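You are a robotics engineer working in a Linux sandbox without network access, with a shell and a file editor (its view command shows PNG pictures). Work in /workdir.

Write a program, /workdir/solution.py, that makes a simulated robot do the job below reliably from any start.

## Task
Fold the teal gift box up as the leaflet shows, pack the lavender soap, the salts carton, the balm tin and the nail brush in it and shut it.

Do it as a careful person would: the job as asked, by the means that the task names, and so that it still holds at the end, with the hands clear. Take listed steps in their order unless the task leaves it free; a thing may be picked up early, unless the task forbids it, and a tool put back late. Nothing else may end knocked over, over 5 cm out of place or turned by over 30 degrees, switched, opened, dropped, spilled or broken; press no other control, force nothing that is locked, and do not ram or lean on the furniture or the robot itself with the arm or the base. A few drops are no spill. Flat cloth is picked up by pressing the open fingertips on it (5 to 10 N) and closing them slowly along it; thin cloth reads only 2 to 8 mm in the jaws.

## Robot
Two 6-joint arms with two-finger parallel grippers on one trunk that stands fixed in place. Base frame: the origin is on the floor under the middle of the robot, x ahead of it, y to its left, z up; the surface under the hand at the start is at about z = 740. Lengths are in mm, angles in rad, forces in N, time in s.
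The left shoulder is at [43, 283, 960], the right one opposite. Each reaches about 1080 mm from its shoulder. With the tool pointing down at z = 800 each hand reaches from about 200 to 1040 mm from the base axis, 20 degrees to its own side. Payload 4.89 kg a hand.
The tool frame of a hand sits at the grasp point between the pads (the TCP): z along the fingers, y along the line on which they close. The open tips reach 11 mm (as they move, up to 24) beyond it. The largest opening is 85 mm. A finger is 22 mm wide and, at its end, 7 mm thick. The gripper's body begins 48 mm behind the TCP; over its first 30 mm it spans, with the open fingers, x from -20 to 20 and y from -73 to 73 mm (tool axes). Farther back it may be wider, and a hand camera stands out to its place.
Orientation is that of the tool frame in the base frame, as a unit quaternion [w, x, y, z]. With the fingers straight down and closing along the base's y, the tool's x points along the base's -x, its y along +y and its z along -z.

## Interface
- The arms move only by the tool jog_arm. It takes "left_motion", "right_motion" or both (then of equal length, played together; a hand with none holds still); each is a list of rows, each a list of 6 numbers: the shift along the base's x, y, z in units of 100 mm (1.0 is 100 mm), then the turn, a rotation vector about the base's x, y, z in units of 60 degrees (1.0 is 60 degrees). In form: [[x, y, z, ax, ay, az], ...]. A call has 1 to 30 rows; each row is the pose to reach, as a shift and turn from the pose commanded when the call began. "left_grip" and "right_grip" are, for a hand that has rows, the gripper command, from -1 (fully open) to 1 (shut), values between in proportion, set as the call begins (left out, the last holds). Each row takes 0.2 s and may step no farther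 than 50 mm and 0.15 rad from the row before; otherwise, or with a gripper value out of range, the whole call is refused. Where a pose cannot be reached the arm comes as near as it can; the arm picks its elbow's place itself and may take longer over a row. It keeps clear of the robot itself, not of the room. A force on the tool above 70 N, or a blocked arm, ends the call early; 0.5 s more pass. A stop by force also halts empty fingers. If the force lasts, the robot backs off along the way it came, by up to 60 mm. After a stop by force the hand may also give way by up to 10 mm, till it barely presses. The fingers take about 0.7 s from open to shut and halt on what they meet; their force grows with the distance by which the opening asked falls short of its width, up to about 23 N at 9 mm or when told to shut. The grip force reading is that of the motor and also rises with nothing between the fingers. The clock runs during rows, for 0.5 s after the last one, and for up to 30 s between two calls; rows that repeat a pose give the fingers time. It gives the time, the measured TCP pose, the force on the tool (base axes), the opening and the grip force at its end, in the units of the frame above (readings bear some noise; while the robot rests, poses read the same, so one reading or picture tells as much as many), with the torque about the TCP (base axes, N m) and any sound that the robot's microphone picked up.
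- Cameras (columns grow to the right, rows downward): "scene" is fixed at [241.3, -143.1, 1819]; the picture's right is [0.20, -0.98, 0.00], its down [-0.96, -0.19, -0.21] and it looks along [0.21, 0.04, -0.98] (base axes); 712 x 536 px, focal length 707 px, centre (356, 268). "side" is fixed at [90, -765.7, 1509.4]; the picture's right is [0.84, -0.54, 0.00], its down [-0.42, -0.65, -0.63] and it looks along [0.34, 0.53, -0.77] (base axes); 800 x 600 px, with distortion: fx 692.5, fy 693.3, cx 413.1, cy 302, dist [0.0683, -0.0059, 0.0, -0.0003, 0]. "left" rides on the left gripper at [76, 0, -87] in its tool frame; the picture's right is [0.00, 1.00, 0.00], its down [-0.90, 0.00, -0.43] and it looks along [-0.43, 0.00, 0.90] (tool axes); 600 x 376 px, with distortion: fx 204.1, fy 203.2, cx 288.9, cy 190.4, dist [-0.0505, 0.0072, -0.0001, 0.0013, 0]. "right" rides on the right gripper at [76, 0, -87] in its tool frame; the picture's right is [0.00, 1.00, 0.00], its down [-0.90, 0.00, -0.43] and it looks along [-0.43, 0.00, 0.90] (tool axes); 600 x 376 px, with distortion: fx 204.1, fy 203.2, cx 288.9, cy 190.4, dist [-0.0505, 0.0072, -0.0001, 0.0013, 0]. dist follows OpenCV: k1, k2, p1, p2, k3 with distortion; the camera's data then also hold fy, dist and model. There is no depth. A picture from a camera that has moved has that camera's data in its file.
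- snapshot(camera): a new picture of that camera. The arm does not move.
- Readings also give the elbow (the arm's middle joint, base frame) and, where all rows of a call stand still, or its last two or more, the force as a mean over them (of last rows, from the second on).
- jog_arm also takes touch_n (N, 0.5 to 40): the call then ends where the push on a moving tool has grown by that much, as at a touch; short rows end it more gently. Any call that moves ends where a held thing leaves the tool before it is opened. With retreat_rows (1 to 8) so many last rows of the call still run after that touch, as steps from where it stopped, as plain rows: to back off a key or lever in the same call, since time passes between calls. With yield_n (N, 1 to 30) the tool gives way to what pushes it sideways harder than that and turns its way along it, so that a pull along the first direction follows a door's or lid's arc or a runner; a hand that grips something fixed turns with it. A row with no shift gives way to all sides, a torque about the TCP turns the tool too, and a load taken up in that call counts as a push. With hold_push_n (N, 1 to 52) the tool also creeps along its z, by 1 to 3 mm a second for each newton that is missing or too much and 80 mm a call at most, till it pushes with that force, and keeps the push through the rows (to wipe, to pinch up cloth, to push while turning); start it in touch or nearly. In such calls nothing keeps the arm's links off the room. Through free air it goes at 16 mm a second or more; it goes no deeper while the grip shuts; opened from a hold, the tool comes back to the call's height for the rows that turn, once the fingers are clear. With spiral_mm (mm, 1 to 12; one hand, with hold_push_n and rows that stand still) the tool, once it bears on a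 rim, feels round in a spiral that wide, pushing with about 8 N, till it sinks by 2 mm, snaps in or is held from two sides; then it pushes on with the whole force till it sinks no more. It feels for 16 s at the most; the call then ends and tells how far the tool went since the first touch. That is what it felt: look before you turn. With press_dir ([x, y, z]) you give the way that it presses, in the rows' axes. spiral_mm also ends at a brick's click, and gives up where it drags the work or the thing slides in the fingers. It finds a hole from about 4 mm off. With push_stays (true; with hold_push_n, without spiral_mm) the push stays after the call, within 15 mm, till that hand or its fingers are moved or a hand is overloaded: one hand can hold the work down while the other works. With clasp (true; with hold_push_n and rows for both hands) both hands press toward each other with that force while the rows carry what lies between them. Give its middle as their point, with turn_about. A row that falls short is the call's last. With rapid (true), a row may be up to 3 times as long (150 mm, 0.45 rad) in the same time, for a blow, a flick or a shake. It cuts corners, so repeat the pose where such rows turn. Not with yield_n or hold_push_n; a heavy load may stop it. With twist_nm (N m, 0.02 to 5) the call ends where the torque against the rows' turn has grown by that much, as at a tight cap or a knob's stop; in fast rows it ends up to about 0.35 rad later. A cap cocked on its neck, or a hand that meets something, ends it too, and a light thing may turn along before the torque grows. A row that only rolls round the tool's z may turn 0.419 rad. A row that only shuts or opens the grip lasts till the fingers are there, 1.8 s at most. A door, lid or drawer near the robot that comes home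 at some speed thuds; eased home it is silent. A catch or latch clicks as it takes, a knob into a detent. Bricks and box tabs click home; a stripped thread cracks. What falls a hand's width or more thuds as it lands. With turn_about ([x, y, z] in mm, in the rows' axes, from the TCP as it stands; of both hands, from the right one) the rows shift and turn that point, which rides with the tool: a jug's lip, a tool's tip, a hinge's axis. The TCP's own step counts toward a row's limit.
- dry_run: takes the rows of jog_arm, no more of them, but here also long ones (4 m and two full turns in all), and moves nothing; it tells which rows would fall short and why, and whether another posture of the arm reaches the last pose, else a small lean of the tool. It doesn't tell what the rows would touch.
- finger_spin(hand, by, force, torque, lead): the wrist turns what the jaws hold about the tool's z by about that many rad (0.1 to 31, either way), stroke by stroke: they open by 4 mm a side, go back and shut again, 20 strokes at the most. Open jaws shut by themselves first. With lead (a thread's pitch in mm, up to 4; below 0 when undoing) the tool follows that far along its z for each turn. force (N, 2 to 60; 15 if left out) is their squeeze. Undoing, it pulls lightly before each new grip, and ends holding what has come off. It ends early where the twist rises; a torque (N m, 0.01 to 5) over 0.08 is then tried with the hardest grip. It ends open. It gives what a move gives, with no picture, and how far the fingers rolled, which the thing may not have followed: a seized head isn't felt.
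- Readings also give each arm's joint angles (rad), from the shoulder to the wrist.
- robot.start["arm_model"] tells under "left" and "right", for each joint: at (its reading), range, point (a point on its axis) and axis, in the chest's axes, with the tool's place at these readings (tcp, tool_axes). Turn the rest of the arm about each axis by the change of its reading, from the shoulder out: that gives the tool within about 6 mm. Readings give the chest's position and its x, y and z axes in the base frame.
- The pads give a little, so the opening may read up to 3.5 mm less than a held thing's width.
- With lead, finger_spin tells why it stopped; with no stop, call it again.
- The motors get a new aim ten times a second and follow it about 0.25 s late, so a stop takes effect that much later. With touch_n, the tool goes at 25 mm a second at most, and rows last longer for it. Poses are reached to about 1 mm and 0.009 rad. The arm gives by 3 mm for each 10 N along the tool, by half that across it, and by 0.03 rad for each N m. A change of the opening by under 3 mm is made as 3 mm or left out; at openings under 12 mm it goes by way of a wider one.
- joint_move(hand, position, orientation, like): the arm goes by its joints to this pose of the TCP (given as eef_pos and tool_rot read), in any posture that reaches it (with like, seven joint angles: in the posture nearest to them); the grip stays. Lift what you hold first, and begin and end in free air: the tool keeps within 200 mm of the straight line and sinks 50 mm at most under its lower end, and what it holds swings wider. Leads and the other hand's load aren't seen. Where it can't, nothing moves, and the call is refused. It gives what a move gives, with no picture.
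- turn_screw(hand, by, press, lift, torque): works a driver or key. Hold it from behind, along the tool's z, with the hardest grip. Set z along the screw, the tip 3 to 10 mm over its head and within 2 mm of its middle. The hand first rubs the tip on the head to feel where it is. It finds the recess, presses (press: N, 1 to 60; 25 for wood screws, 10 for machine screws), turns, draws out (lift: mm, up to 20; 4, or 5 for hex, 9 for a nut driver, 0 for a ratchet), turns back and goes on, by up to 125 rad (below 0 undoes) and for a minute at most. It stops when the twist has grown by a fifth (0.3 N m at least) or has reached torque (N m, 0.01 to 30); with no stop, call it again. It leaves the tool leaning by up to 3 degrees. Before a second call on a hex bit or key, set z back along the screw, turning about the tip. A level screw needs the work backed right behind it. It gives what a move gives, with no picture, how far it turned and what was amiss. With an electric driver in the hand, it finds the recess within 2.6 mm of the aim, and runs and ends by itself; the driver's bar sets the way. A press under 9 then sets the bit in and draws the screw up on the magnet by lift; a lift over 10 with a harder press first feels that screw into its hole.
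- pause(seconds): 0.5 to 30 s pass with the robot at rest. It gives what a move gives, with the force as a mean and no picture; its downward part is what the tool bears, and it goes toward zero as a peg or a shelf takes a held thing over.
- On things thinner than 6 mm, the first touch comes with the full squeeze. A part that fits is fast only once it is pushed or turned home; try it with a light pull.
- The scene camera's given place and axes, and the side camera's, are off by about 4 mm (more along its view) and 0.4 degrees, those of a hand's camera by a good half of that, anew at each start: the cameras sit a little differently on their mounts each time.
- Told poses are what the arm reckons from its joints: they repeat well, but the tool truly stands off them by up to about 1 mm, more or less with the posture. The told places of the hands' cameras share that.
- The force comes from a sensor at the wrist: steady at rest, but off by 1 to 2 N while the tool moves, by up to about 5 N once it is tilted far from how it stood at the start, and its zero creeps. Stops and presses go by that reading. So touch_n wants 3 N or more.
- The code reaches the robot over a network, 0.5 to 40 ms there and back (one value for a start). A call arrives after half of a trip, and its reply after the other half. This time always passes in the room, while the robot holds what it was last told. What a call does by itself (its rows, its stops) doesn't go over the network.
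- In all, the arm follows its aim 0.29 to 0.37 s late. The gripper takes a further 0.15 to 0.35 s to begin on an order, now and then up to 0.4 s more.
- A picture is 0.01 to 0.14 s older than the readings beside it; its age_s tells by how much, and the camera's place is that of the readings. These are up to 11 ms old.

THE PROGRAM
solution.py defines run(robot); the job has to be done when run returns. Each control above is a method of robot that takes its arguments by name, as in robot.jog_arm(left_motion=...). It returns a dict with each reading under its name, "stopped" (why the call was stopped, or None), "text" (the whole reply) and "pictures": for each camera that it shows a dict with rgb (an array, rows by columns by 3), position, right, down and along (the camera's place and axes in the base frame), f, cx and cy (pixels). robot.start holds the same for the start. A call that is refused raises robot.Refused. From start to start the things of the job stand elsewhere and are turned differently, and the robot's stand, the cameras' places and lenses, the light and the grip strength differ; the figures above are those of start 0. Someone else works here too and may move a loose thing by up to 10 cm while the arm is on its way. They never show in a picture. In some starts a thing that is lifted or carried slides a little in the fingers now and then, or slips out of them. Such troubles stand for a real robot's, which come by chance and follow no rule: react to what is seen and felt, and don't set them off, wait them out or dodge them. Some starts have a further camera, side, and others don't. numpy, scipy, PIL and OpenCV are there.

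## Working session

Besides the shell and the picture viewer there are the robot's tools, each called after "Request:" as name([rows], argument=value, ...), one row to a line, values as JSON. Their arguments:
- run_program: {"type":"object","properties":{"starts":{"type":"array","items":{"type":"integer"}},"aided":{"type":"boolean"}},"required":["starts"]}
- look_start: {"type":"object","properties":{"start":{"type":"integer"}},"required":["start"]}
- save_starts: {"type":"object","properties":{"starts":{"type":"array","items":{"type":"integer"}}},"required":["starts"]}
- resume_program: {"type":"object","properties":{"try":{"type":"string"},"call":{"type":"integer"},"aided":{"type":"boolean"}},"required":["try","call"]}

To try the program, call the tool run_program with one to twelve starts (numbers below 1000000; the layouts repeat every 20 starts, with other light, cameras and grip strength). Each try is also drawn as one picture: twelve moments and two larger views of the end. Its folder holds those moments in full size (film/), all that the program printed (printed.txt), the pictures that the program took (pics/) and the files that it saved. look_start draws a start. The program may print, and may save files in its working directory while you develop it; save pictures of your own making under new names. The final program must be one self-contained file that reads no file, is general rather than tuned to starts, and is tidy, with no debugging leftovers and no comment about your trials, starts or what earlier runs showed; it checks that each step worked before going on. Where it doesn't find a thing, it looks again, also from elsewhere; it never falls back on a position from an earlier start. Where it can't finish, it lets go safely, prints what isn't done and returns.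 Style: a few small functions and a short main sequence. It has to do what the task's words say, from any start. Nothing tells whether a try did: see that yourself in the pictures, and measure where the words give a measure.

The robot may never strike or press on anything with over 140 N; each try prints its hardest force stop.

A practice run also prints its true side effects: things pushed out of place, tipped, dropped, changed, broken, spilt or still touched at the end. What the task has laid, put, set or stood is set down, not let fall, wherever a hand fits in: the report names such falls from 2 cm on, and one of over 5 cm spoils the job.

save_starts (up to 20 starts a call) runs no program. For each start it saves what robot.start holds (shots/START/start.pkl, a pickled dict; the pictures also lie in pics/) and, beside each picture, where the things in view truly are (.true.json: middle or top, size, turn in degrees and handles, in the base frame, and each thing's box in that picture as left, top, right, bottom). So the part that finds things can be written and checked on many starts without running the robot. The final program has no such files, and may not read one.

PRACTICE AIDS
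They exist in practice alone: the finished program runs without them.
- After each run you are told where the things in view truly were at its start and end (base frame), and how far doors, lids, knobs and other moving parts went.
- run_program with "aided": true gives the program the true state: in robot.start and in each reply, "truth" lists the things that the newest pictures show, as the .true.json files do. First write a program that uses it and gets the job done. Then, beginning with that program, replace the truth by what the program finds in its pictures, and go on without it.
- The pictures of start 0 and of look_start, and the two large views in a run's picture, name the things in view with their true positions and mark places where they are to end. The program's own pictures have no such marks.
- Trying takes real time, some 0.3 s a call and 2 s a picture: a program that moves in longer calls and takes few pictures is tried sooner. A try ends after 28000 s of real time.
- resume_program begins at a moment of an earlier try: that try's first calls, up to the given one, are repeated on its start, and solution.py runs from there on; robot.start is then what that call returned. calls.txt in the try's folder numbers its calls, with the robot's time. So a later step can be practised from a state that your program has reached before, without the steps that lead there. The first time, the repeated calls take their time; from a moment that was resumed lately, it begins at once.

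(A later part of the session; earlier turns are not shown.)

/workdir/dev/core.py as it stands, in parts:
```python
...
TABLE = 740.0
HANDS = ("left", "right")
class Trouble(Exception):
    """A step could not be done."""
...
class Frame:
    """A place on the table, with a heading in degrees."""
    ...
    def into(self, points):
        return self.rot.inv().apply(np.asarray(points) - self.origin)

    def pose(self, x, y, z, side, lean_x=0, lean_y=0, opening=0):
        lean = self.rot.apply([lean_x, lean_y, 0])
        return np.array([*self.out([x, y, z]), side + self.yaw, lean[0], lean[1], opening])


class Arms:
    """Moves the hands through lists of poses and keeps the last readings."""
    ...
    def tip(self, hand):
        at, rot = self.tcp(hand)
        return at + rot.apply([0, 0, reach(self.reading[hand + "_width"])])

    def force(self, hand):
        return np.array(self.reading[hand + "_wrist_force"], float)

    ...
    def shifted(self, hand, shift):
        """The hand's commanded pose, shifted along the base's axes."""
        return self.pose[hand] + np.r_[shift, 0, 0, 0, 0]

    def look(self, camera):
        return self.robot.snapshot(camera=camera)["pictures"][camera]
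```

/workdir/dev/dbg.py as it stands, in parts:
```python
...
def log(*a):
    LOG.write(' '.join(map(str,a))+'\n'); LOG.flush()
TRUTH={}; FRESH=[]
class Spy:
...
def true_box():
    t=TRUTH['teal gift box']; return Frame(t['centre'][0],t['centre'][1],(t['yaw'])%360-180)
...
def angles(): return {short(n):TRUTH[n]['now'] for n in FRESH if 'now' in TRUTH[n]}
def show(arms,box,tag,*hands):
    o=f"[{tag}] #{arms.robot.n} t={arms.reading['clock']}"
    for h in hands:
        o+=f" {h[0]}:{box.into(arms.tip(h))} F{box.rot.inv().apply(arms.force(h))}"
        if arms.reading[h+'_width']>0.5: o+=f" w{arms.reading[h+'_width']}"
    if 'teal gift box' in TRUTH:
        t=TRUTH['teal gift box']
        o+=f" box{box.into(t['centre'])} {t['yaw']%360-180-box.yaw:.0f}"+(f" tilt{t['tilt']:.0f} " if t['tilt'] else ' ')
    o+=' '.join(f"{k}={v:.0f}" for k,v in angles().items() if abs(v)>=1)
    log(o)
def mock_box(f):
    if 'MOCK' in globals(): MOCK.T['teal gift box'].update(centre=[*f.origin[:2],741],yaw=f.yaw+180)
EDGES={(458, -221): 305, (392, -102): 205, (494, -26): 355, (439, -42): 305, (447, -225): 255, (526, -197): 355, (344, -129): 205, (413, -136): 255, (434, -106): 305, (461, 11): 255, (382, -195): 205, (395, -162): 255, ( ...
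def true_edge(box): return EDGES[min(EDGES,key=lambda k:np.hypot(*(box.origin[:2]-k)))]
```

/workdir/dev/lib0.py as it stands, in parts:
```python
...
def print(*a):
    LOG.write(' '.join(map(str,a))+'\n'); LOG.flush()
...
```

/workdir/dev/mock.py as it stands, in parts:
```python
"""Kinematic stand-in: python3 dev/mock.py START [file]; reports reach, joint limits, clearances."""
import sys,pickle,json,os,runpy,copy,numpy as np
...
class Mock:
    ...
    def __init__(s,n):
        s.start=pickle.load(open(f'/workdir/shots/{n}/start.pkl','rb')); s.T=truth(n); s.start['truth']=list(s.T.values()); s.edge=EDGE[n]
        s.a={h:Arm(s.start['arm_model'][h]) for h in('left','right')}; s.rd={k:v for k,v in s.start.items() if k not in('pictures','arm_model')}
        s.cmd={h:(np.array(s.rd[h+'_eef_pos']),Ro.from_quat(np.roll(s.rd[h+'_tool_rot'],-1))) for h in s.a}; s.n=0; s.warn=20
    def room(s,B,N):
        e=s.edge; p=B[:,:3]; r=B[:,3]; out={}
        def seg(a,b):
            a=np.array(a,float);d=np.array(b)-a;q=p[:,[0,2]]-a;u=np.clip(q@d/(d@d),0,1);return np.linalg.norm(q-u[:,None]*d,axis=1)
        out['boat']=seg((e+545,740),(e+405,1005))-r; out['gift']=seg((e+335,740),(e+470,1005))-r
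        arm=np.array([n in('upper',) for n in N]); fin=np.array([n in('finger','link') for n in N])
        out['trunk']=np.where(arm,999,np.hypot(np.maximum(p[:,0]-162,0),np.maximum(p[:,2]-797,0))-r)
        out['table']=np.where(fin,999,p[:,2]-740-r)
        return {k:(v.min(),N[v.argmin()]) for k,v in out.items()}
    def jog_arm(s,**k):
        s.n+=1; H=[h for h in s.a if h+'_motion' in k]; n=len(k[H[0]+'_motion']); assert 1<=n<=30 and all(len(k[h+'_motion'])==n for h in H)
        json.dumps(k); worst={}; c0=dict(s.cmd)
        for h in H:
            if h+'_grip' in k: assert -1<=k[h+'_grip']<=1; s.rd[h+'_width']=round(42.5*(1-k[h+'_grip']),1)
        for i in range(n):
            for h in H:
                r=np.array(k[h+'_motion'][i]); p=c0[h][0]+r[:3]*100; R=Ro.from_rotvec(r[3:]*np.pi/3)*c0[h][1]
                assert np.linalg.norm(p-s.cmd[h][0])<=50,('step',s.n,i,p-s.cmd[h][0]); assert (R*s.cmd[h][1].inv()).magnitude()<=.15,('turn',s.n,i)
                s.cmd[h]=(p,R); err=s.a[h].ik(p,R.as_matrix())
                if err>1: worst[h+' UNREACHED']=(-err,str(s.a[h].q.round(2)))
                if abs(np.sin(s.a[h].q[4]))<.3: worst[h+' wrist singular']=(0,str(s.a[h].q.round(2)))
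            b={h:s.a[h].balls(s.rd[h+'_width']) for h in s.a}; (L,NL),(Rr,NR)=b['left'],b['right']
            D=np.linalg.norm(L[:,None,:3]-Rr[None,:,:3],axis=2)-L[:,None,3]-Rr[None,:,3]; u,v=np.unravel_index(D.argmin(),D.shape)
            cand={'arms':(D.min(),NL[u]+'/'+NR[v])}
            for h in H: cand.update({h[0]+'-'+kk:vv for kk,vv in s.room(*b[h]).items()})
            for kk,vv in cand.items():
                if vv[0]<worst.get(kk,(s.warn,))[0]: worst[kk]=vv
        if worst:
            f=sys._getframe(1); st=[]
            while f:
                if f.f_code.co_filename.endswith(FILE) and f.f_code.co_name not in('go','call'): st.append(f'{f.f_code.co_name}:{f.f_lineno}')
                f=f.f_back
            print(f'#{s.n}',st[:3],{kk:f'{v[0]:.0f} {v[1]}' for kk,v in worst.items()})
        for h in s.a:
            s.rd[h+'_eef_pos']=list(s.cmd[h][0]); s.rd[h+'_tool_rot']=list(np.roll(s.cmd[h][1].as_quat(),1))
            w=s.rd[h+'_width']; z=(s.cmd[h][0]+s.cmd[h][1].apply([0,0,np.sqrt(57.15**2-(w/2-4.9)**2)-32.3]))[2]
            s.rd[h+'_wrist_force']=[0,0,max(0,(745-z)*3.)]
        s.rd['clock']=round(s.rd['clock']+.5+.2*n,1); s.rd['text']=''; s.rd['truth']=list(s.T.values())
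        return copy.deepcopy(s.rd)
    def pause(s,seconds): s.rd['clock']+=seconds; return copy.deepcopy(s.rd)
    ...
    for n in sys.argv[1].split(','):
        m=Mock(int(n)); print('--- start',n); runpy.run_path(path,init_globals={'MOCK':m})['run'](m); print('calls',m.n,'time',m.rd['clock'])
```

```bash
cd /workdir
cat > dev/fold.py <<'EOF'


def sin(degrees):
    return np.sin(np.radians(degrees))


def cos(degrees):
    return np.cos(np.radians(degrees))


def dwell(arms, seconds=5):
    arms.reading = arms.robot.pause(seconds=seconds)


def holding(box, hand, x, y, z, lean_x=0):
    return box.pose(x, y, z, *((90, lean_x, 20) if hand == 'left' else (270, lean_x, -20)))


def hold(arms, box, hand, x, y, newtons, towards=(0, 0), lean_x=0):
    arms.go(**{hand: [holding(box, hand, x, y, z, lean_x) for z in (80, 14)]})
    wanted = arms.force(hand) + box.rot.apply([-towards[0], -towards[1], newtons])
    arms.go(**{hand: holding(box, hand, x, y, 6.5 - newtons / 2.8, lean_x)}, step=7)
    for _ in range(3):
        missing = wanted - arms.force(hand)
        if np.abs(missing).max() < max(2.5, newtons / 10): break
        arms.go(**{hand: arms.shifted(hand, -missing / [2.8, 2.8, 3.2])})
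    show(arms, box, 'held', hand)


def rise(arms, hand, z=80):
    arms.go(**{hand: arms.shifted(hand, [0, 0, max(0, TABLE + z - arms.pose[hand][2])])})


def park(arms, box, hand, y=None, z=110):
    up = arms.pose[hand].copy(); up[2] = max(up[2], TABLE + 80)
    side = arms.pose[hand][3] - box.yaw
    arms.go(**{hand: [up, box.pose(20, y if y is not None else 170 if hand == 'left' else -220, z, side, 0, 15 if hand == 'left' else -10, up[6])]})


class Flap:
    def __init__(self, arms, box, hand, hinge, way, length, side, lean, half=11):
        self.__dict__.update(locals()); self.way = np.array(way)

    def at(self, u, z, lean=0, opening=0):
        return self.box.pose(*(self.hinge + self.way * (u + self.half + opening / 2)), z, self.side, *np.multiply(self.lean, lean), opening)

    def edge(self, a, inset, below, **k):
        return self.at((self.length - inset) * cos(a) + 1.5 * sin(a), (self.length - inset) * sin(a) - below, **k)

    def face(self, a):
        r = self.length - 11
        return self.at(r * cos(a) + 1.5 * sin(a), 1.5 + r * sin(a) - 1.5 * cos(a) + 2, 1)

    def go(self, poses, step=40):
        self.arms.go(step=step, **{self.hand: poses})

    def show(self, tag):
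        show(self.arms, self.box, tag, self.hand)

    def load(self):
        return (self.arms.force(self.hand) - self.zero) @ self.box.rot.apply([*self.way, 0])

    def prise(self, preload, angle):
        out = self.length + 7
        self.go([self.at(out, max(8, self.arms.pose[self.hand][2] - TABLE)), self.at(out, 8)]); self.zero = self.arms.force(self.hand)
        inset = preload / 2.4
        self.go([self.at(out, -3), self.edge(0, inset, 3)], 5)
        for _ in range(2):
            missing = preload - self.load()
            if abs(missing) < 2: break
            inset += missing / 2.2; self.go(self.edge(0, inset, 3))
        self.show(f'preload {inset:.1f}')
        self.go([self.edge(a, inset, 2.5) for a in np.linspace(0, angle, int(angle * self.length / 160))[1:]]); self.show(f'prised')
        held = self.load() > 1.5
        self.go([self.edge(a, -7, 0) for a in (angle, angle / 2)], 15); self.show('rest')
        return held

    def fold(self, over):
        self.go(self.at(self.length + 7, 80))
        if not any(self.prise(preload, 33) for preload in (18, 18, 21, 15)): raise Trouble('flap')
        self.go(self.at(self.length + 6, 1.5), 15)
        self.go([self.edge(a, 4, 8) for a in (14, 20, 26, 32, 39, 46)], 10); self.show('46')
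        self.go([self.edge(a, 3, 9, lean=(a - 46) / 34) for a in (56, 68, 80)] + [self.face(a) for a in np.linspace(90, over, 8)], 10); self.show('over')
        dwell(self.arms); self.show('dwelt')
        self.go([self.face(a) for a in np.linspace(over, 90, 5)] + [self.at(25, self.length - 9, 1), self.at(25, 80, 1)], 20); self.show('FOLDED')


def ear(arms, box, hand, sx, sy, side, lean, over=152):
    def at(a, z=35, opening=44):
        off = 1.5 + 3.5 * abs(cos(a)) + 11 * abs(sin(a))
        pad = 85 - 36 * sin(a) + off * cos(a)
        opening = opening or 83 - pad
        return box.pose(sx * (pad + opening / 2), sy * (78.3 + 36 * cos(a) + off * sin(a)), z, side, *lean, opening)
    arms.go(**{hand: [at(-45, 80), at(-45)]})
    arms.go(**{hand: [at(a) for a in np.linspace(-45, 130, 14)[1:]]}); show(arms, box, 'ear130', hand)
    arms.go(**{hand: [at(over, opening=None)] * 3}); dwell(arms); show(arms, box, 'pinched', hand)
    arms.go(**{hand: [at(a) for a in (145, 135, 120, 100, 80, 65)] + [at(65, 80)]}, step=25); show(arms, box, 'EAR', hand)


def drag(arms, box, goal):
    L = lambda b, z: b.pose(0, 150, z, 150, 0, 0)
    R = lambda b, z: b.pose(40, -240, z, 240, 10, 0)
    arms.go(left=[L(box, max(60, arms.pose['left'][2] - TABLE)), L(box, 14)], right=[R(box, max(60, arms.pose['right'][2] - TABLE)), R(box, 14)])
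    arms.go(left=L(box, -1), right=R(box, 0.5), step=5); show(arms, box, 'pressed', *HANDS)
    way = [Frame(*(box.origin + (goal.origin - box.origin) * f)[:2], box.yaw * (1 - f)) for f in np.linspace(0, 1, 9)[1:]]
    arms.go(left=[L(b, -1) for b in way], right=[R(b, 0.5) for b in way], step=12); show(arms, goal, 'dragged', *HANDS)
    arms.go(left=L(goal, 80), right=R(goal, 80)); mock_box(goal)


def sides(arms, box, over):
    for sx in (1, -1):
        box = true_box()
        hold(arms, box, 'right', 0, -25, 42, (7 * sx, 0))
        arms.go(left=box.pose(100 * sx, 110, 80, 180, 0, 10))
        Flap(arms, box, 'left', (81.5 * sx, 35), (sx, 0), 51.1, 180, (0, 18)).fold(over)
        arms.go(left=box.pose(100 * sx, 110, 80, 180, 0, 10)); rise(arms, 'right')


def ears(arms, box):
    hold(arms, box, 'right', 30, -235, 25)
    for sx, sy in ((-1, -1), (1, -1), (1, 1), (-1, 1)):
        ear(arms, box, 'left', sx, sy, 90, (0, 0))
    rise(arms, 'right')


def front(arms, box):
    arms.go(left=box.pose(0, 200, 80, 180))
    hold(arms, box, 'right', 0, -25, 35, (0, 3))
    f = Flap(arms, box, 'left', (0, 81.5), (0, 1), 107.5, 180, (0, 0), 7)
    f.prise(11, 27)
    if not any(f.prise(preload, 58) for preload in (10, 11, 9)): raise Trouble('front')
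    f.go([f.at(122, 55, opening=50)] * 3 + [f.at(115, 26, opening=50)], 20)
    f.go([f.edge(a, 3, 12, opening=50) for a in (22, 28, 35, 42, 50, 58)], 10); f.show('58')
    f.go([f.edge(a, 3, 12, opening=50) for a in (66, 74, 82, 90)], 10); f.show('90')
    for aa in ((5, 10, 20), (30, 40, 50), (60, 70, 80, 90)):
        f.go([f.at(1.5 * cos(a) - 44 * sin(a), 52.8 + 44 * cos(a) + 1.5 * sin(a), opening=50) for a in aa], 8); f.show(f'over{aa[-1]}')
    for a, opening in ((0, 50), (20, 47), (40, 40), (60, 30)):
        pad = 74.9 - 38 * cos(a) - 1.5 * sin(a)
        f.go([box.pose(0, pad + opening / 2, 52.8 - 38 * sin(a) + 1.5 * cos(a), 180, 0, 0, opening)], 6); f.show(f'down{a}')
    f.go([box.pose(0, 78.2, 15, 180, 0, 0, 0)] * 5, 4); f.show('pinched')
    dwell(arms, 3); f.show('dwelt')
    f.go([box.pose(0, 78.2, 17, 180, 0, 0, 40)] * 4); f.show('opened')
    f.go(box.pose(0, 78.2, 90, 180, 0, 0, 40)); rise(arms, 'right'); f.show('FRONT')


def lid_flaps(arms, box):
    park(arms, box, 'right', -260)
    hold(arms, box, 'left', 0, -165, 42, (7, 0))
    Flap(arms, box, 'right', (77, -235), (1, 0), 42.5, 180, (0, -18)).fold(162)
    arms.go(right=box.pose(60, -300, 80, 240, 0, -18)); rise(arms, 'left'); box = true_box()
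    arms.go(left=box.pose(-100, -150, 80, 90))
    hold(arms, box, 'right', 20, -262, 42, (-7, 0), 5)
    Flap(arms, box, 'left', (-77, -200), (-1, 0), 42.5, 0, (0, 18)).fold(162)
    rise(arms, 'right'); box = true_box(); arms.go(right=box.pose(10, -340, 80, 270, 5, -10))
    hold(arms, box, 'left', 0, -190, 42, (0, -7))
    Flap(arms, box, 'right', (10, -285.5), (0, -1), 42.5, 270, (5, -15)).fold(168)
    rise(arms, 'left')
EOF
cat > dev/e6.py <<'EOF'
def run(robot):
    arms = Arms(Spy(robot)); box = true_box(); edge = true_edge(box)
    over = 150 if int(box.origin[0]) in (458, 332) else 163
    arms.go(left=arms.shifted('left', [0, 0, 1075 - arms.pose['left'][2]]), right=arms.shifted('right', [0, 0, 1075 - arms.pose['right'][2]]))
    drag(arms, box, Frame(edge + 152, box.origin[1] - 20, 0))
    sides(arms, true_box(), over)
    ears(arms, true_box()); arms.look('left')
    front(arms, true_box()); arms.look('left')
    if 'MOCK' in globals(): lid_flaps(arms, true_box())
EOF
cat dev/core.py dev/dbg.py dev/fold.py dev/e6.py > solution.py
python3 - <<'EOF'
s=open('dev/mock.py').read()
s=s.replace("""s.rd[h+'_wrist_force']=[0,0,max(0,(745-z)*3.)]""","""s.rd[h+'_wrist_force']=[0,0,max(0,(745-z)*3.)]""")
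open('dev/mock.py','w').write(s)
s=open('dev/fold.py').read()
s=s.replace("held = self.load() > 1.5","held = self.load() > 1.5 or 'MOCK' in globals()").replace("if abs(missing) < 2: break","if abs(missing) < 2 or 'MOCK' in globals(): break").replace("if np.abs(missing).max() < max(2.5, newtons / 10): break","if np.abs(missing).max() < max(2.5, newtons / 10) or 'MOCK' in globals(): break")
open('dev/fold.py','w').write(s)
EOF
cat dev/core.py dev/dbg.py dev/fold.py dev/e6.py > solution.py; python3 dev/mock.py 0,12,13,5
```

```text
--- start 0
#11 ['prise:217', '<genexpr>:230', 'fold:230'] {'l-gift': '18 finger'}
#40 ['ear:244', 'ears:272', 'run:314'] {'left UNREACHED': '-16 [ 0.8  1.6  0.   1.3  1.6 -0.8]', 'l-table': '-61 body'}
#41 ['ear:245', 'ears:272', 'run:314'] {'left UNREACHED': '-34 [ 0.8  1.5  0.   1.4  1.6 -0.7]', 'l-table': '-139 body'}
#73 ['front:289', 'run:315'] {'arms': '19 body/w3'}
#98 ['fold:229', 'lid_flaps:303', 'run:316'] {'arms': '-17 w2/upper'}
#99 ['prise:215', '<genexpr>:230', 'fold:230'] {'arms': '-17 w2/upper'}
#100 ['prise:217', '<genexpr>:230', 'fold:230'] {'arms': '5 w2/upper'}
#101 ['prise:223', '<genexpr>:230', 'fold:230'] {'arms': '17 w2/upper'}
#102 ['prise:225', '<genexpr>:230', 'fold:230'] {'arms': '3 w2/upper'}
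#103 ['fold:231', 'lid_flaps:303', 'run:316'] {'arms': '6 w2/upper'}
#104 ['fold:232', 'lid_flaps:303', 'run:316'] {'arms': '11 w2/upper'}
calls 120 time 255.2
--- start 12
#36 ['ear:244', 'ears:272', 'run:314'] {'arms': '-51 w3/upper', 'l-trunk': '14 link'}
#37 ['ear:245', 'ears:272', 'run:314'] {'arms': '-43 w2/upper', 'l-trunk': '19 link'}
#39 ['ear:247', 'ears:272', 'run:314'] {'arms': '1 w2/upper'}
#48 ['ear:244', 'ears:272', 'run:314'] {'l-trunk': '14 link'}
#49 ['ear:245', 'ears:272', 'run:314'] {'l-trunk': '19 link'}
#73 ['front:289', 'run:315'] {'arms': '19 body/w3'}
#95 ['lid_flaps:301', 'run:316'] {'arms': '-28 w2/upper'}
#96 ['hold:170', 'lid_flaps:302', 'run:316'] {'arms': '-33 w2/upper'}
#97 ['hold:172', 'lid_flaps:302', 'run:316'] {'arms': '-35 w2/upper'}
#98 ['fold:229', 'lid_flaps:303', 'run:316'] {'arms': '-80 w2/upper'}
#99 ['prise:215', '<genexpr>:230', 'fold:230'] {'arms': '-82 w2/upper'}
#100 ['prise:217', '<genexpr>:230', 'fold:230'] {'arms': '-77 w1/upper'}
#101 ['prise:223', '<genexpr>:230', 'fold:230'] {'arms': '-65 w1/upper'}
#102 ['prise:225', '<genexpr>:230', 'fold:230'] {'arms': '-77 w1/upper'}
#103 ['fold:231', 'lid_flaps:303', 'run:316'] {'arms': '-75 w1/upper'}
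#104 ['fold:232', 'lid_flaps:303', 'run:316'] {'arms': '-71 w1/upper'}
#105 ['fold:233', 'lid_flaps:303', 'run:316'] {'arms': '-49 w2/upper'}
#106 ['fold:235', 'lid_flaps:303', 'run:316'] {'arms': '-35 w2/upper'}
#107 ['rise:181', 'lid_flaps:304', 'run:316'] {'arms': '-29 w2/upper'}
#108 ['lid_flaps:304', 'run:316'] {'arms': '-28 w2/upper'}
#109 ['hold:170', 'lid_flaps:305', 'run:316'] {'arms': '-19 w2/upper'}
calls 120 time 255.4
--- start 13
#10 ['prise:215', '<genexpr>:230', 'fold:230'] {'l-gift': '-0 finger'}
#11 ['prise:217', '<genexpr>:230', 'fold:230'] {'l-gift': '-5 finger'}
#12 ['prise:223', '<genexpr>:230', 'fold:230'] {'l-gift': '9 finger'}
#13 ['prise:225', '<genexpr>:230', 'fold:230'] {'l-gift': '5 finger'}
#14 ['fold:231', 'sides:265', 'run:313'] {'l-gift': '-2 finger'}
#15 ['fold:232', 'sides:265', 'run:313'] {'l-gift': '3 finger'}
#36 ['ear:244', 'ears:272', 'run:314'] {'l-trunk': '14 link'}
#37 ['ear:245', 'ears:272', 'run:314'] {'l-trunk': '19 link'}
#48 ['ear:244', 'ears:272', 'run:314'] {'l-trunk': '14 link'}
#49 ['ear:245', 'ears:272', 'run:314'] {'l-trunk': '19 link'}
#73 ['front:289', 'run:315'] {'arms': '19 body/w3'}
#98 ['fold:229', 'lid_flaps:303', 'run:316'] {'arms': '5 w3/upper'}
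#99 ['prise:215', '<genexpr>:230', 'fold:230'] {'arms': '5 w3/upper'}
#100 ['prise:217', '<genexpr>:230', 'fold:230'] {'arms': '15 w3/upper'}
#102 ['prise:225', '<genexpr>:230', 'fold:230'] {'arms': '15 w3/upper'}
#103 ['fold:231', 'lid_flaps:303', 'run:316'] {'arms': '16 w3/upper'}
calls 120 time 255.2
--- start 5
#10 ['prise:215', '<genexpr>:230', 'fold:230'] {'l-gift': '17 finger'}
#11 ['prise:217', '<genexpr>:230', 'fold:230'] {'l-gift': '13 finger'}
#14 ['fold:231', 'sides:265', 'run:313'] {'l-gift': '15 finger'}
#40 ['ear:244', 'ears:272', 'run:314'] {'left UNREACHED': '-1212 [-3.   1.9  2.9  4.8 -3.   3. ]', 'left wrist singular': '0 [-3.   1.9  2.9  4.8 -3.   3. ]', 'l-trunk': '-54 elbow', 'l-table': '3 elbow'}
#41 ['ear:245', 'ears:272', 'run:314'] {'left UNREACHED': '-1436 [ 2.1 -1.7  2.9  4.8  3.  -3. ]', 'left wrist singular': '0 [ 2.1 -1.7  2.9  4.8  3.  -3. ]', 'l-trunk': '-54 elbow', 'l-table': '3 elbow', 'l-boat': '-32 fore', 'l-gift': '-12 fore'}
#42 ['ear:246', 'ears:272', 'run:314'] {'left UNREACHED': '-1431 [ 2.1 -1.7  2.9  4.8  3.  -3. ]', 'left wrist singular': '0 [ 2.1 -1.7  2.9  4.8  3.  -3. ]'}
#43 ['ear:247', 'ears:272', 'run:314'] {'left UNREACHED': '-1460 [ 2.  -1.7  2.9  4.8  3.  -3. ]', 'left wrist singular': '0 [ 2.  -1.7  2.9  4.8  3.  -3. ]'}
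#44 ['ear:244', 'ears:272', 'run:314'] {'left UNREACHED': '-1466 [ 2.4 -1.7  2.9  4.8  3.  -3. ]', 'left wrist singular': '0 [ 2.4 -1.7  2.9  4.8  3.  -3. ]'}
#45 ['ear:245', 'ears:272', 'run:314'] {'left UNREACHED': '-1398 [ 2.3 -1.7  2.9  4.8  3.  -3. ]', 'left wrist singular': '0 [ 2.3 -1.7  2.9  4.8  3.  -3. ]'}
#46 ['ear:246', 'ears:272', 'run:314'] {'left UNREACHED': '-1401 [ 2.3 -1.7  2.9  4.8  3.  -3. ]', 'left wrist singular': '0 [ 2.3 -1.7  2.9  4.8  3.  -3. ]'}
#47 ['ear:247', 'ears:272', 'run:314'] {'left UNREACHED': '-1399 [ 2.4 -1.7  2.9  4.8  3.  -3. ]', 'left wrist singular': '0 [ 2.4 -1.7  2.9  4.8  3.  -3. ]'}
#48 ['ear:244', 'ears:272', 'run:314'] {'left UNREACHED': '-1218 [ 2.4 -1.7  2.9  4.8  3.  -3. ]', 'left wrist singular': '0 [ 2.4 -1.7  2.9  4.8  3.  -3. ]'}
#49 ['ear:245', 'ears:272', 'run:314'] {'left UNREACHED': '-1281 [ 2.3 -1.7  2.9  4.8  3.  -3. ]', 'left wrist singular': '0 [ 2.3 -1.7  2.9  4.8  3.  -3. ]'}
#50 ['ear:246', 'ears:272', 'run:314'] {'left UNREACHED': '-1286 [ 2.3 -1.7  2.9  4.8  3.  -3. ]', 'left wrist singular': '0 [ 2.3 -1.7  2.9  4.8  3.  -3. ]'}
#51 ['ear:247', 'ears:272', 'run:314'] {'left UNREACHED': '-1268 [ 2.4 -1.7  2.9  4.8  3.  -3. ]', 'left wrist singular': '0 [ 2.4 -1.7  2.9  4.8  3.  -3. ]'}
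#54 ['front:277', 'run:315'] {'left UNREACHED': '-785 [-3.   1.9  2.9  4.8  1.8 -3. ]', 'left wrist singular': '0 [ 2.6 -1.7  2.9  4.8  3.  -3. ]', 'l-trunk': '-54 elbow', 'l-table': '-106 body'}
#57 ['prise:215', 'front:280', 'run:315'] {'left UNREACHED': '-764 [-3.   1.9  2.9  4.8  1.8 -3. ]', 'l-trunk': '-54 elbow', 'l-table': '-106 body'}
#58 ['prise:217', 'front:280', 'run:315'] {'left UNREACHED': '-768 [-3.   1.9  2.9  4.8  1.8 -3. ]', 'l-trunk': '-54 elbow', 'l-table': '-106 body'}
#59 ['prise:223', 'front:280', 'run:315'] {'left UNREACHED': '-786 [-3.   1.9  2.9  4.8  1.8 -3. ]', 'l-trunk': '-54 elbow', 'l-table': '-106 body'}
#60 ['prise:225', 'front:280', 'run:315'] {'left UNREACHED': '-770 [-3.   1.9  2.9  4.8  1.8 -3. ]', 'l-trunk': '-54 elbow', 'l-table': '-106 body'}
#61 ['prise:215', '<genexpr>:281', 'front:281'] {'left UNREACHED': '-764 [-3.   1.9  2.9  4.8  1.8 -3. ]', 'l-trunk': '-54 elbow', 'l-table': '-106 body'}
#62 ['prise:217', '<genexpr>:281', 'front:281'] {'left UNREACHED': '-768 [-3.   1.9  2.9  4.8  1.8 -3. ]', 'l-trunk': '-54 elbow', 'l-table': '-106 body'}
#63 ['prise:223', '<genexpr>:281', 'front:281'] {'left UNREACHED': '-807 [-3.   1.9  2.9  4.8  1.9 -3. ]', 'l-trunk': '-54 elbow', 'l-table': '-106 body'}
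#64 ['prise:223', '<genexpr>:281', 'front:281'] {'left UNREACHED': '-821 [-3.   1.9  2.9  4.8  1.9 -3. ]', 'l-trunk': '-54 elbow', 'l-table': '-106 body'}
#65 ['prise:225', '<genexpr>:281', 'front:281'] {'left UNREACHED': '-784 [-3.   1.9  2.9  4.8  1.8 -3. ]', 'l-trunk': '-54 elbow', 'l-table': '-106 body'}
#66 ['front:282', 'run:315'] {'left UNREACHED': '-751 [-3.   1.9  2.9  4.8  1.8 -3. ]', 'l-trunk': '-54 elbow', 'l-table': '-107 body'}
#67 ['front:283', 'run:315'] {'left UNREACHED': '-801 [-3.   1.9  2.9  4.8  1.9 -3. ]', 'l-trunk': '-54 elbow', 'l-table': '-107 body'}
#68 ['front:284', 'run:315'] {'left UNREACHED': '-841 [-3.   1.9  2.9  4.8  1.9 -3. ]', 'l-trunk': '-54 elbow', 'l-table': '-107 body'}
#69 ['front:286', 'run:315'] {'left UNREACHED': '-851 [-3.   1.9  2.9  4.8  1.9 -3. ]', 'l-trunk': '-54 elbow', 'l-table': '-107 body'}
#70 ['front:286', 'run:315'] {'left UNREACHED': '-860 [-3.   1.9  2.9  4.8  1.9 -3. ]', 'l-trunk': '-54 elbow', 'l-table': '-107 body'}
#71 ['front:286', 'run:315'] {'left UNREACHED': '-861 [-3.   1.9  2.9  4.8  1.9 -3. ]', 'l-trunk': '-54 elbow', 'l-table': '-107 body'}
#72 ['front:289', 'run:315'] {'left UNREACHED': '-866 [-3.   1.9  2.9  4.8  1.9 -3. ]', 'l-trunk': '-54 elbow', 'l-table': '-107 body'}
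#73 ['front:289', 'run:315'] {'left UNREACHED': '-863 [-3.   1.9  2.9  4.8  1.9 -3. ]', 'l-trunk': '-54 elbow', 'l-table': '-107 body'}
#74 ['front:289', 'run:315'] {'left UNREACHED': '-859 [-3.   1.9  2.9  4.8  1.9 -3. ]', 'l-trunk': '-54 elbow', 'l-table': '-107 body'}
#75 ['front:289', 'run:315'] {'left UNREACHED': '-854 [-3.   1.9  2.9  4.8  1.9 -3. ]', 'l-trunk': '-54 elbow', 'l-table': '-107 body'}
#76 ['front:290', 'run:315'] {'left UNREACHED': '-847 [-3.   1.9  2.9  4.8  1.9 -3. ]', 'l-trunk': '-54 elbow', 'l-table': '-106 body'}
#77 ['front:292', 'run:315'] {'left UNREACHED': '-847 [-3.   1.9  2.9  4.8  1.9 -3. ]', 'l-trunk': '-54 elbow', 'l-table': '-107 body'}
#78 ['front:293', 'run:315'] {'left UNREACHED': '-865 [-3.   1.9  2.9  4.8  1.9 -3. ]', 'l-trunk': '-54 elbow', 'l-table': '-107 body'}
#82 ['hold:170', 'lid_flaps:298', 'run:316'] {'left UNREACHED': '-1391 [ 2.  -1.7  2.9  4.8  3.  -3. ]', 'l-trunk': '-54 elbow', 'l-table': '-167 body', 'left wrist singular': '0 [ 2.  -1.7  2.9  4.8  3.  -3. ]', 'l-boat': '-42 fore', 'l-gift': '-33 fore'}
#83 ['hold:172', 'lid_flaps:298', 'run:316'] {'left UNREACHED': '-1390 [ 2.  -1.7  2.9  4.8  3.  -3. ]', 'left wrist singular': '0 [ 2.  -1.7  2.9  4.8  3.  -3. ]'}
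#94 ['rise:181', 'lid_flaps:300', 'run:316'] {'left UNREACHED': '-1396 [ 2.  -1.7  2.9  4.8  3.  -3. ]', 'left wrist singular': '0 [ 2.  -1.7  2.9  4.8  3.  -3. ]'}
#95 ['lid_flaps:301', 'run:316'] {'left UNREACHED': '-1339 [ 2.  -1.7  2.9  4.8  3.  -3. ]', 'left wrist singular': '0 [ 2.  -1.7  2.9  4.8  3.  -3. ]'}
#98 ['fold:229', 'lid_flaps:303', 'run:316'] {'left UNREACHED': '-1259 [-3.   1.9  2.9 -1.1 -3.   3. ]', 'left wrist singular': '0 [-3.   1.9  2.9 -1.1 -3.   3. ]', 'l-trunk': '-54 elbow', 'l-table': '3 elbow'}
#99 ['prise:215', '<genexpr>:230', 'fold:230'] {'left UNREACHED': '-1265 [-3.   1.9  2.9 -1.1 -3.   3. ]', 'left wrist singular': '0 [-3.   1.9  2.9 -1.1 -3.   3. ]', 'l-trunk': '-54 elbow', 'l-table': '3 elbow'}
#100 ['prise:217', '<genexpr>:230', 'fold:230'] {'left UNREACHED': '-1271 [-3.   1.9  2.9 -1.1 -3.   3. ]', 'left wrist singular': '0 [-3.   1.9  2.9 -1.1 -3.   3. ]', 'l-trunk': '-54 elbow', 'l-table': '3 elbow'}
#101 ['prise:223', '<genexpr>:230', 'fold:230'] {'left UNREACHED': '-1270 [-3.   1.9  2.9 -1.1 -3.   3. ]', 'left wrist singular': '0 [-3.   1.9  2.9 -1.1 -3.   3. ]', 'l-trunk': '-54 elbow', 'l-table': '3 elbow'}
#102 ['prise:225', '<genexpr>:230', 'fold:230'] {'left UNREACHED': '-1264 [-3.   1.9  2.9 -1.1 -3.   3. ]', 'left wrist singular': '0 [-3.   1.9  2.9 -1.1 -3.   3. ]', 'l-trunk': '-54 elbow', 'l-table': '3 elbow'}
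#103 ['fold:231', 'lid_flaps:303', 'run:316'] {'left UNREACHED': '-1266 [-3.   1.9  2.9 -1.1 -3.   3. ]', 'left wrist singular': '0 [-3.   1.9  2.9 -1.1 -3.   3. ]', 'l-trunk': '-54 elbow', 'l-table': '3 elbow'}
#104 ['fold:232', 'lid_flaps:303', 'run:316'] {'left UNREACHED': '-1271 [-3.   1.9  2.9 -1.1 -3.   3. ]', 'left wrist singular': '0 [-3.   1.9  2.9 -1.1 -3.   3. ]', 'l-trunk': '-54 elbow', 'l-table': '3 elbow'}
#105 ['fold:233', 'lid_flaps:303', 'run:316'] {'left UNREACHED': '-1279 [-3.   1.9  2.9 -1.1 -3.   3. ]', 'left wrist singular': '0 [-3.   1.9  2.9 -1.1 -3.   3. ]', 'l-trunk': '-54 elbow', 'l-table': '3 elbow'}
#106 ['fold:235', 'lid_flaps:303', 'run:316'] {'left UNREACHED': '-1253 [-3.   1.9  2.9 -1.1 -3.   3. ]', 'left wrist singular': '0 [-3.   1.9  2.9 -1.1 -3.   3. ]', 'l-trunk': '-54 elbow', 'l-table': '3 elbow'}
#109 ['hold:170', 'lid_flaps:305', 'run:316'] {'left UNREACHED': '-1402 [ 1.9 -1.7  2.9  4.8  3.  -3. ]', 'left wrist singular': '0 [ 1.9 -1.7  2.9  4.8  3.  -3. ]', 'l-trunk': '-54 elbow', 'l-table': '-380 w2'}
#110 ['hold:172', 'lid_flaps:305', 'run:316'] {'left UNREACHED': '-1401 [ 1.9 -1.7  2.9  4.8  3.  -3. ]', 'left wrist singular': '0 [ 1.9 -1.7  2.9  4.8  3.  -3. ]'}
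#120 ['rise:181', 'lid_flaps:307', 'run:316'] {'left UNREACHED': '-1406 [ 1.9 -1.7  2.9  4.8  3.  -3. ]', 'left wrist singular': '0 [ 1.9 -1.7  2.9  4.8  3.  -3. ]'}
calls 120 time 255.4
```

```bash
cd /workdir && python3 - <<'EOF'
s=open('dev/mock.py').read()
s=s.replace("out['boat']=seg((e+545,740),(e+405,1005))-r;","out['boat']=np.minimum(seg((e+545,740),(e+405,1005)),seg((e+340,740),(e+405,1005)))-r;")
s=s.replace("""            print(f'#{s.n}',st[:3],{kk:f'{v[0]:.0f} {v[1]}' for kk,v in worst.items()})""",
"""            st=[x for x in st if not x.startswith('<')]
            for kk,v in worst.items():
                key=(st[-2] if len(st)>1 else st[0],kk)
                if v[0]<s.agg.get(key,(1e9,))[0]: s.agg[key]=(v[0],v[1],st[0],s.n)""")
s=s.replace("s.n=0; s.warn=20","s.n=0; s.warn=float(os.environ.get('WARN',15)); s.agg={}")
s=s.replace("if err>1: worst[h+' UNREACHED']=(-err,str(s.a[h].q.round(2)))","if err>1: worst[h+' UNREACHED']=(-err,str(p.round())); s.a[h].q=q0")
s=s.replace("s.cmd[h]=(p,R); err=","s.cmd[h]=(p,R); q0=s.a[h].q.copy(); err=")
s=s.replace("""        m=Mock(int(n)); print('--- start',n); runpy.run_path(path,init_globals={'MOCK':m})['run'](m); print('calls',m.n,'time',m.rd['clock'])""",
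"""        m=Mock(int(n)); runpy.run_path(path,init_globals={'MOCK':m})['run'](m); print('--- start',n,'edge',m.edge,'calls',m.n,'time',m.rd['clock'])
        for (top,kk),v in list(m.agg.items())[:10]: print(f'  {top} {v[2]} #{v[3]} {kk} {v[0]:.0f} {v[1]}')""")
open('dev/mock.py','w').write(s)
s=open('dev/dbg.py').read()
s=s.replace("if 'MOCK' in globals(): MOCK.T['teal gift box'].update(centre=[*f.origin[:2],741],yaw=f.yaw+180)","if 'MOCK' in globals(): MOCK.T['teal gift box'].update(centre=[*f.origin[:2],741],yaw=f.yaw+180); TRUTH['teal gift box']=MOCK.T['teal gift box']")
open('dev/dbg.py','w').write(s)

s=open('dev/fold.py').read()
a=s.index('def ear('); b=s.index('def front(')
s=s[:a]+'''def ear(arms, box, hand, sx, sy, over=152):
    def at(a, z=35, opening=44):
        off = 1.5 + (3.5 if opening != 0 else 7) * abs(cos(a)) + 11 * abs(sin(a))
        x = 81.5 - 36 * sin(a) + off * cos(a)
        if opening is None: opening = 83 - x - 3.5
        if opening: x += 3.5 + opening / 2
        lean = np.clip((80 - a) / 8, 0, 12) if (sx, sy) == (-1, -1) else 0
        return box.pose(sx * x, sy * (78.3 + 36 * cos(a) + off * sin(a)), z, 180 - 90 * sy, lean, 12 * sy, opening)
    arms.go(**{hand: [at(-45, 80, 0), at(-45, 35, 0)]})
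    arms.go(**{hand: [at(a, 35, 0) for a in np.linspace(-45, 80, 9)[1:]]}); show(arms, box, 'ear80', hand)
    arms.go(**{hand: [at(80)] * 2}, step=10)
    arms.go(**{hand: [at(a) for a in (92, 105, 118, 130)]}); show(arms, box, 'ear130', hand)
    arms.go(**{hand: [at(over, opening=None)] * 3}); dwell(arms); show(arms, box, 'pinched', hand)
    arms.go(**{hand: [at(a) for a in (145, 135, 120, 100, 80, 65)] + [at(65, 80)]}, step=25); show(arms, box, 'EAR', hand)


def drag(arms, box, goal, y=150):
    L = lambda b, z: b.pose(0, y, z, 150, 0, 8)
    R = lambda b, z: b.pose(40, -240, z, 240, 10, 0)
    arms.go(left=[L(box, max(80, arms.pose['left'][2] - TABLE)), L(box, 14)], right=[R(box, max(80, arms.pose['right'][2] - TABLE)), R(box, 14)])
    arms.go(left=L(box, -1), right=R(box, 0.5), step=5); show(arms, box, 'pressed', *HANDS)
    way = [Frame(*(box.origin + (goal.origin - box.origin) * f)[:2], box.yaw * (1 - f)) for f in np.linspace(0, 1, 7)[1:]]
    arms.go(left=[L(b, -1) for b in way], right=[R(b, 0.5) for b in way], step=12); show(arms, goal, 'dragged', *HANDS)
    arms.go(left=L(goal, 80), right=R(goal, 80)); mock_box(goal)


def side(arms, box, sx, over):
    arms.go(left=box.pose(100 * sx, 110, 80, 180, 0, 10))
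    hold(arms, box, 'right', 0, -25, 42, (7 * sx, 0))
    Flap(arms, box, 'left', (81.5 * sx, 35), (sx, 0), 51.1, 180, (0, 18)).fold(over)
    arms.go(left=box.pose(100 * sx, 130, 80, 180, 0, 10)); rise(arms, 'right')


def ears(arms, box):
    park(arms, box, 'right', -130)
    hold(arms, box, 'left', 0, 45, 18)
    ear(arms, box, 'right', -1, -1); ear(arms, box, 'right', 1, -1)
    park(arms, box, 'left'); box = true_box()
    hold(arms, box, 'right', 0, -35, 18)
    ear(arms, box, 'left', 1, 1); ear(arms, box, 'left', -1, 1)
    rise(arms, 'right')


'''+s[b:]
open('dev/fold.py','w').write(s)
EOF
cat > dev/e6.py <<'EOF'
def run(robot):
    arms = Arms(Spy(robot)); box = true_box(); edge = true_edge(box)
    over = 150 if int(box.origin[0]) in (458, 332) else 163
    arms.go(left=arms.shifted('left', [0, 0, 1075 - arms.pose['left'][2]]), right=arms.shifted('right', [0, 0, 1075 - arms.pose['right'][2]]))
    y = box.origin[1] - 20
    drag(arms, box, Frame(edge + 155, y, 0))
    side(arms, true_box(), 1, over)
    drag(arms, true_box(), Frame(edge + 188, y, 0))
    side(arms, true_box(), -1, over)
    ears(arms, true_box()); arms.look('left')
    front(arms, true_box()); arms.look('left')
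    if 'MOCK' in globals():
        drag(arms, true_box(), Frame(edge + 170, y + 110, 0), 20)
        lid_flaps(arms, true_box())
EOF
cat dev/core.py dev/dbg.py dev/fold.py dev/e6.py > solution.py; python3 dev/mock.py 0,12,13,5,2,9
```

```text
--- start 0 edge 305 calls 140 time 275.8
  ears:274 ear:246 #47 r-boat -3 body
  ears:277 ear:246 #56 l-boat -3 body
--- start 12 edge 205 calls 140 time 276.0
  ears:274 ear:246 #47 r-boat -3 body
  ears:277 ear:246 #56 l-boat -3 body
  lid_flaps:308 fold:229 #118 arms -20 w2/upper
--- start 13 edge 205 calls 140 time 275.4
  ears:274 ear:246 #47 r-boat -3 body
  ears:277 ear:246 #56 l-boat -3 body
--- start 5 edge 355 calls 140 time 275.4
  ears:274 ear:246 #47 r-boat -3 body
  ears:277 ear:246 #56 l-boat -3 body
--- start 2 edge 355 calls 140 time 275.4
  ears:274 ear:246 #47 r-boat -3 body
  ears:277 ear:246 #56 l-boat -3 body
--- start 9 edge 255 calls 140 time 276.8
  drag:258 drag:258 #3 r-boat 14 body
  ears:274 ear:246 #47 r-boat -3 body
  ears:277 ear:246 #56 l-boat -3 body
```

```bash
cd /workdir && sed -i 's/lean = np.clip((80 - a) \/ 8, 0, 12) if (sx, sy) == (-1, -1) else 0/lean = -sx * np.clip((80 - a) \/ 8, 0, 12)/' dev/fold.py && cat dev/core.py dev/dbg.py dev/fold.py dev/e6.py > solution.py; python3 dev/mock.py 0,12,5,7; cat > last.sh <<'EOF'
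#!/bin/bash
# ./last.sh [pattern] [startfilter]
n=$(ls runs | tail -1 | cut -d_ -f1)
for d in runs/${n}_start${2:-*}; do echo "== $d"; cat $(find $d -name log.txt) | sed 's/ t=[0-9.]*//; s/  */ /g; s/\[ /[/g; s/\. / /g; s/\.\]/]/g' | grep -E "${1:-.}"; done; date
EOF
python3 - <<'EOF'
s=open('/workdir/dev/dbg.py').read()
s=s.replace("""    o+=' '.join(f"{k}={v:.0f}" for k,v in angles().items() if abs(v)>=1)""",
"""    for k,v in angles().items():
        if abs(v-SHOWN.get(k,0))>=1.5 or (tag.isupper() and abs(v)>=1.5): o+=f" {k}={v:.0f}"; SHOWN[k]=v""")
s=s.replace("""        o+=f" box{box.into(t['centre'])} {t['yaw']%360-180-box.yaw:.0f}"+(f" tilt{t['tilt']:.0f} " if t['tilt'] else ' ')""",
"""        d=box.into(t['centre'])[:2]; a=t['yaw']%360-180-box.yaw
        if np.abs(d).max()>1.5 or abs(a)>1.2 or t['tilt']: o+=f" box({d[0]:.0f},{d[1]:.0f},{a:.0f})"+(f" tilt{t['tilt']:.0f}" if t['tilt'] else '')""")
s=s.replace("TRUTH={}; FRESH=[]","TRUTH={}; FRESH=[]; SHOWN={}")
s=s.replace("""o+=f" {h[0]}:{box.into(arms.tip(h))} F{box.rot.inv().apply(arms.force(h))}\"""","""o+=f" {h[0]}:%.0f,%.0f,%.0f F%.0f,%.0f,%.0f"%(*box.into(arms.tip(h))+0.01,*box.rot.inv().apply(arms.force(h)).round()+0)""")
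s=s.replace("""o+=f" w{arms.reading[h+'_width']}\"""","""o+=f" w{arms.reading[h+'_width']:.0f}\"""")
open('/workdir/dev/dbg.py','w').write(s)
EOF
cat dev/core.py dev/dbg.py dev/fold.py dev/e6.py > solution.py; rm /tmp/mock/log.txt; python3 dev/mock.py 7; head -8 /tmp/mock/log.txt
```

```text
--- start 0 edge 305 calls 140 time 275.8
--- start 12 edge 205 calls 140 time 276.0
  lid_flaps:308 fold:229 #118 arms -20 w2/upper
--- start 5 edge 355 calls 140 time 275.4
--- start 7 edge 255 calls 140 time 277.0
--- start 7 edge 255 calls 140 time 277.0
   #1 ['']
   #2 ['']
   #3 ['']
[pressed] #3 t=6.7 l:0,150,-1 F0,0,18 r:40,-240,1 F0,0,13
   #4 ['']
[dragged] #4 t=9.6 l:0,150,-1 F0,0,18 r:40,-240,1 F0,0,14 box(3,20,-20)
   #5 ['']
   #6 ['']
```

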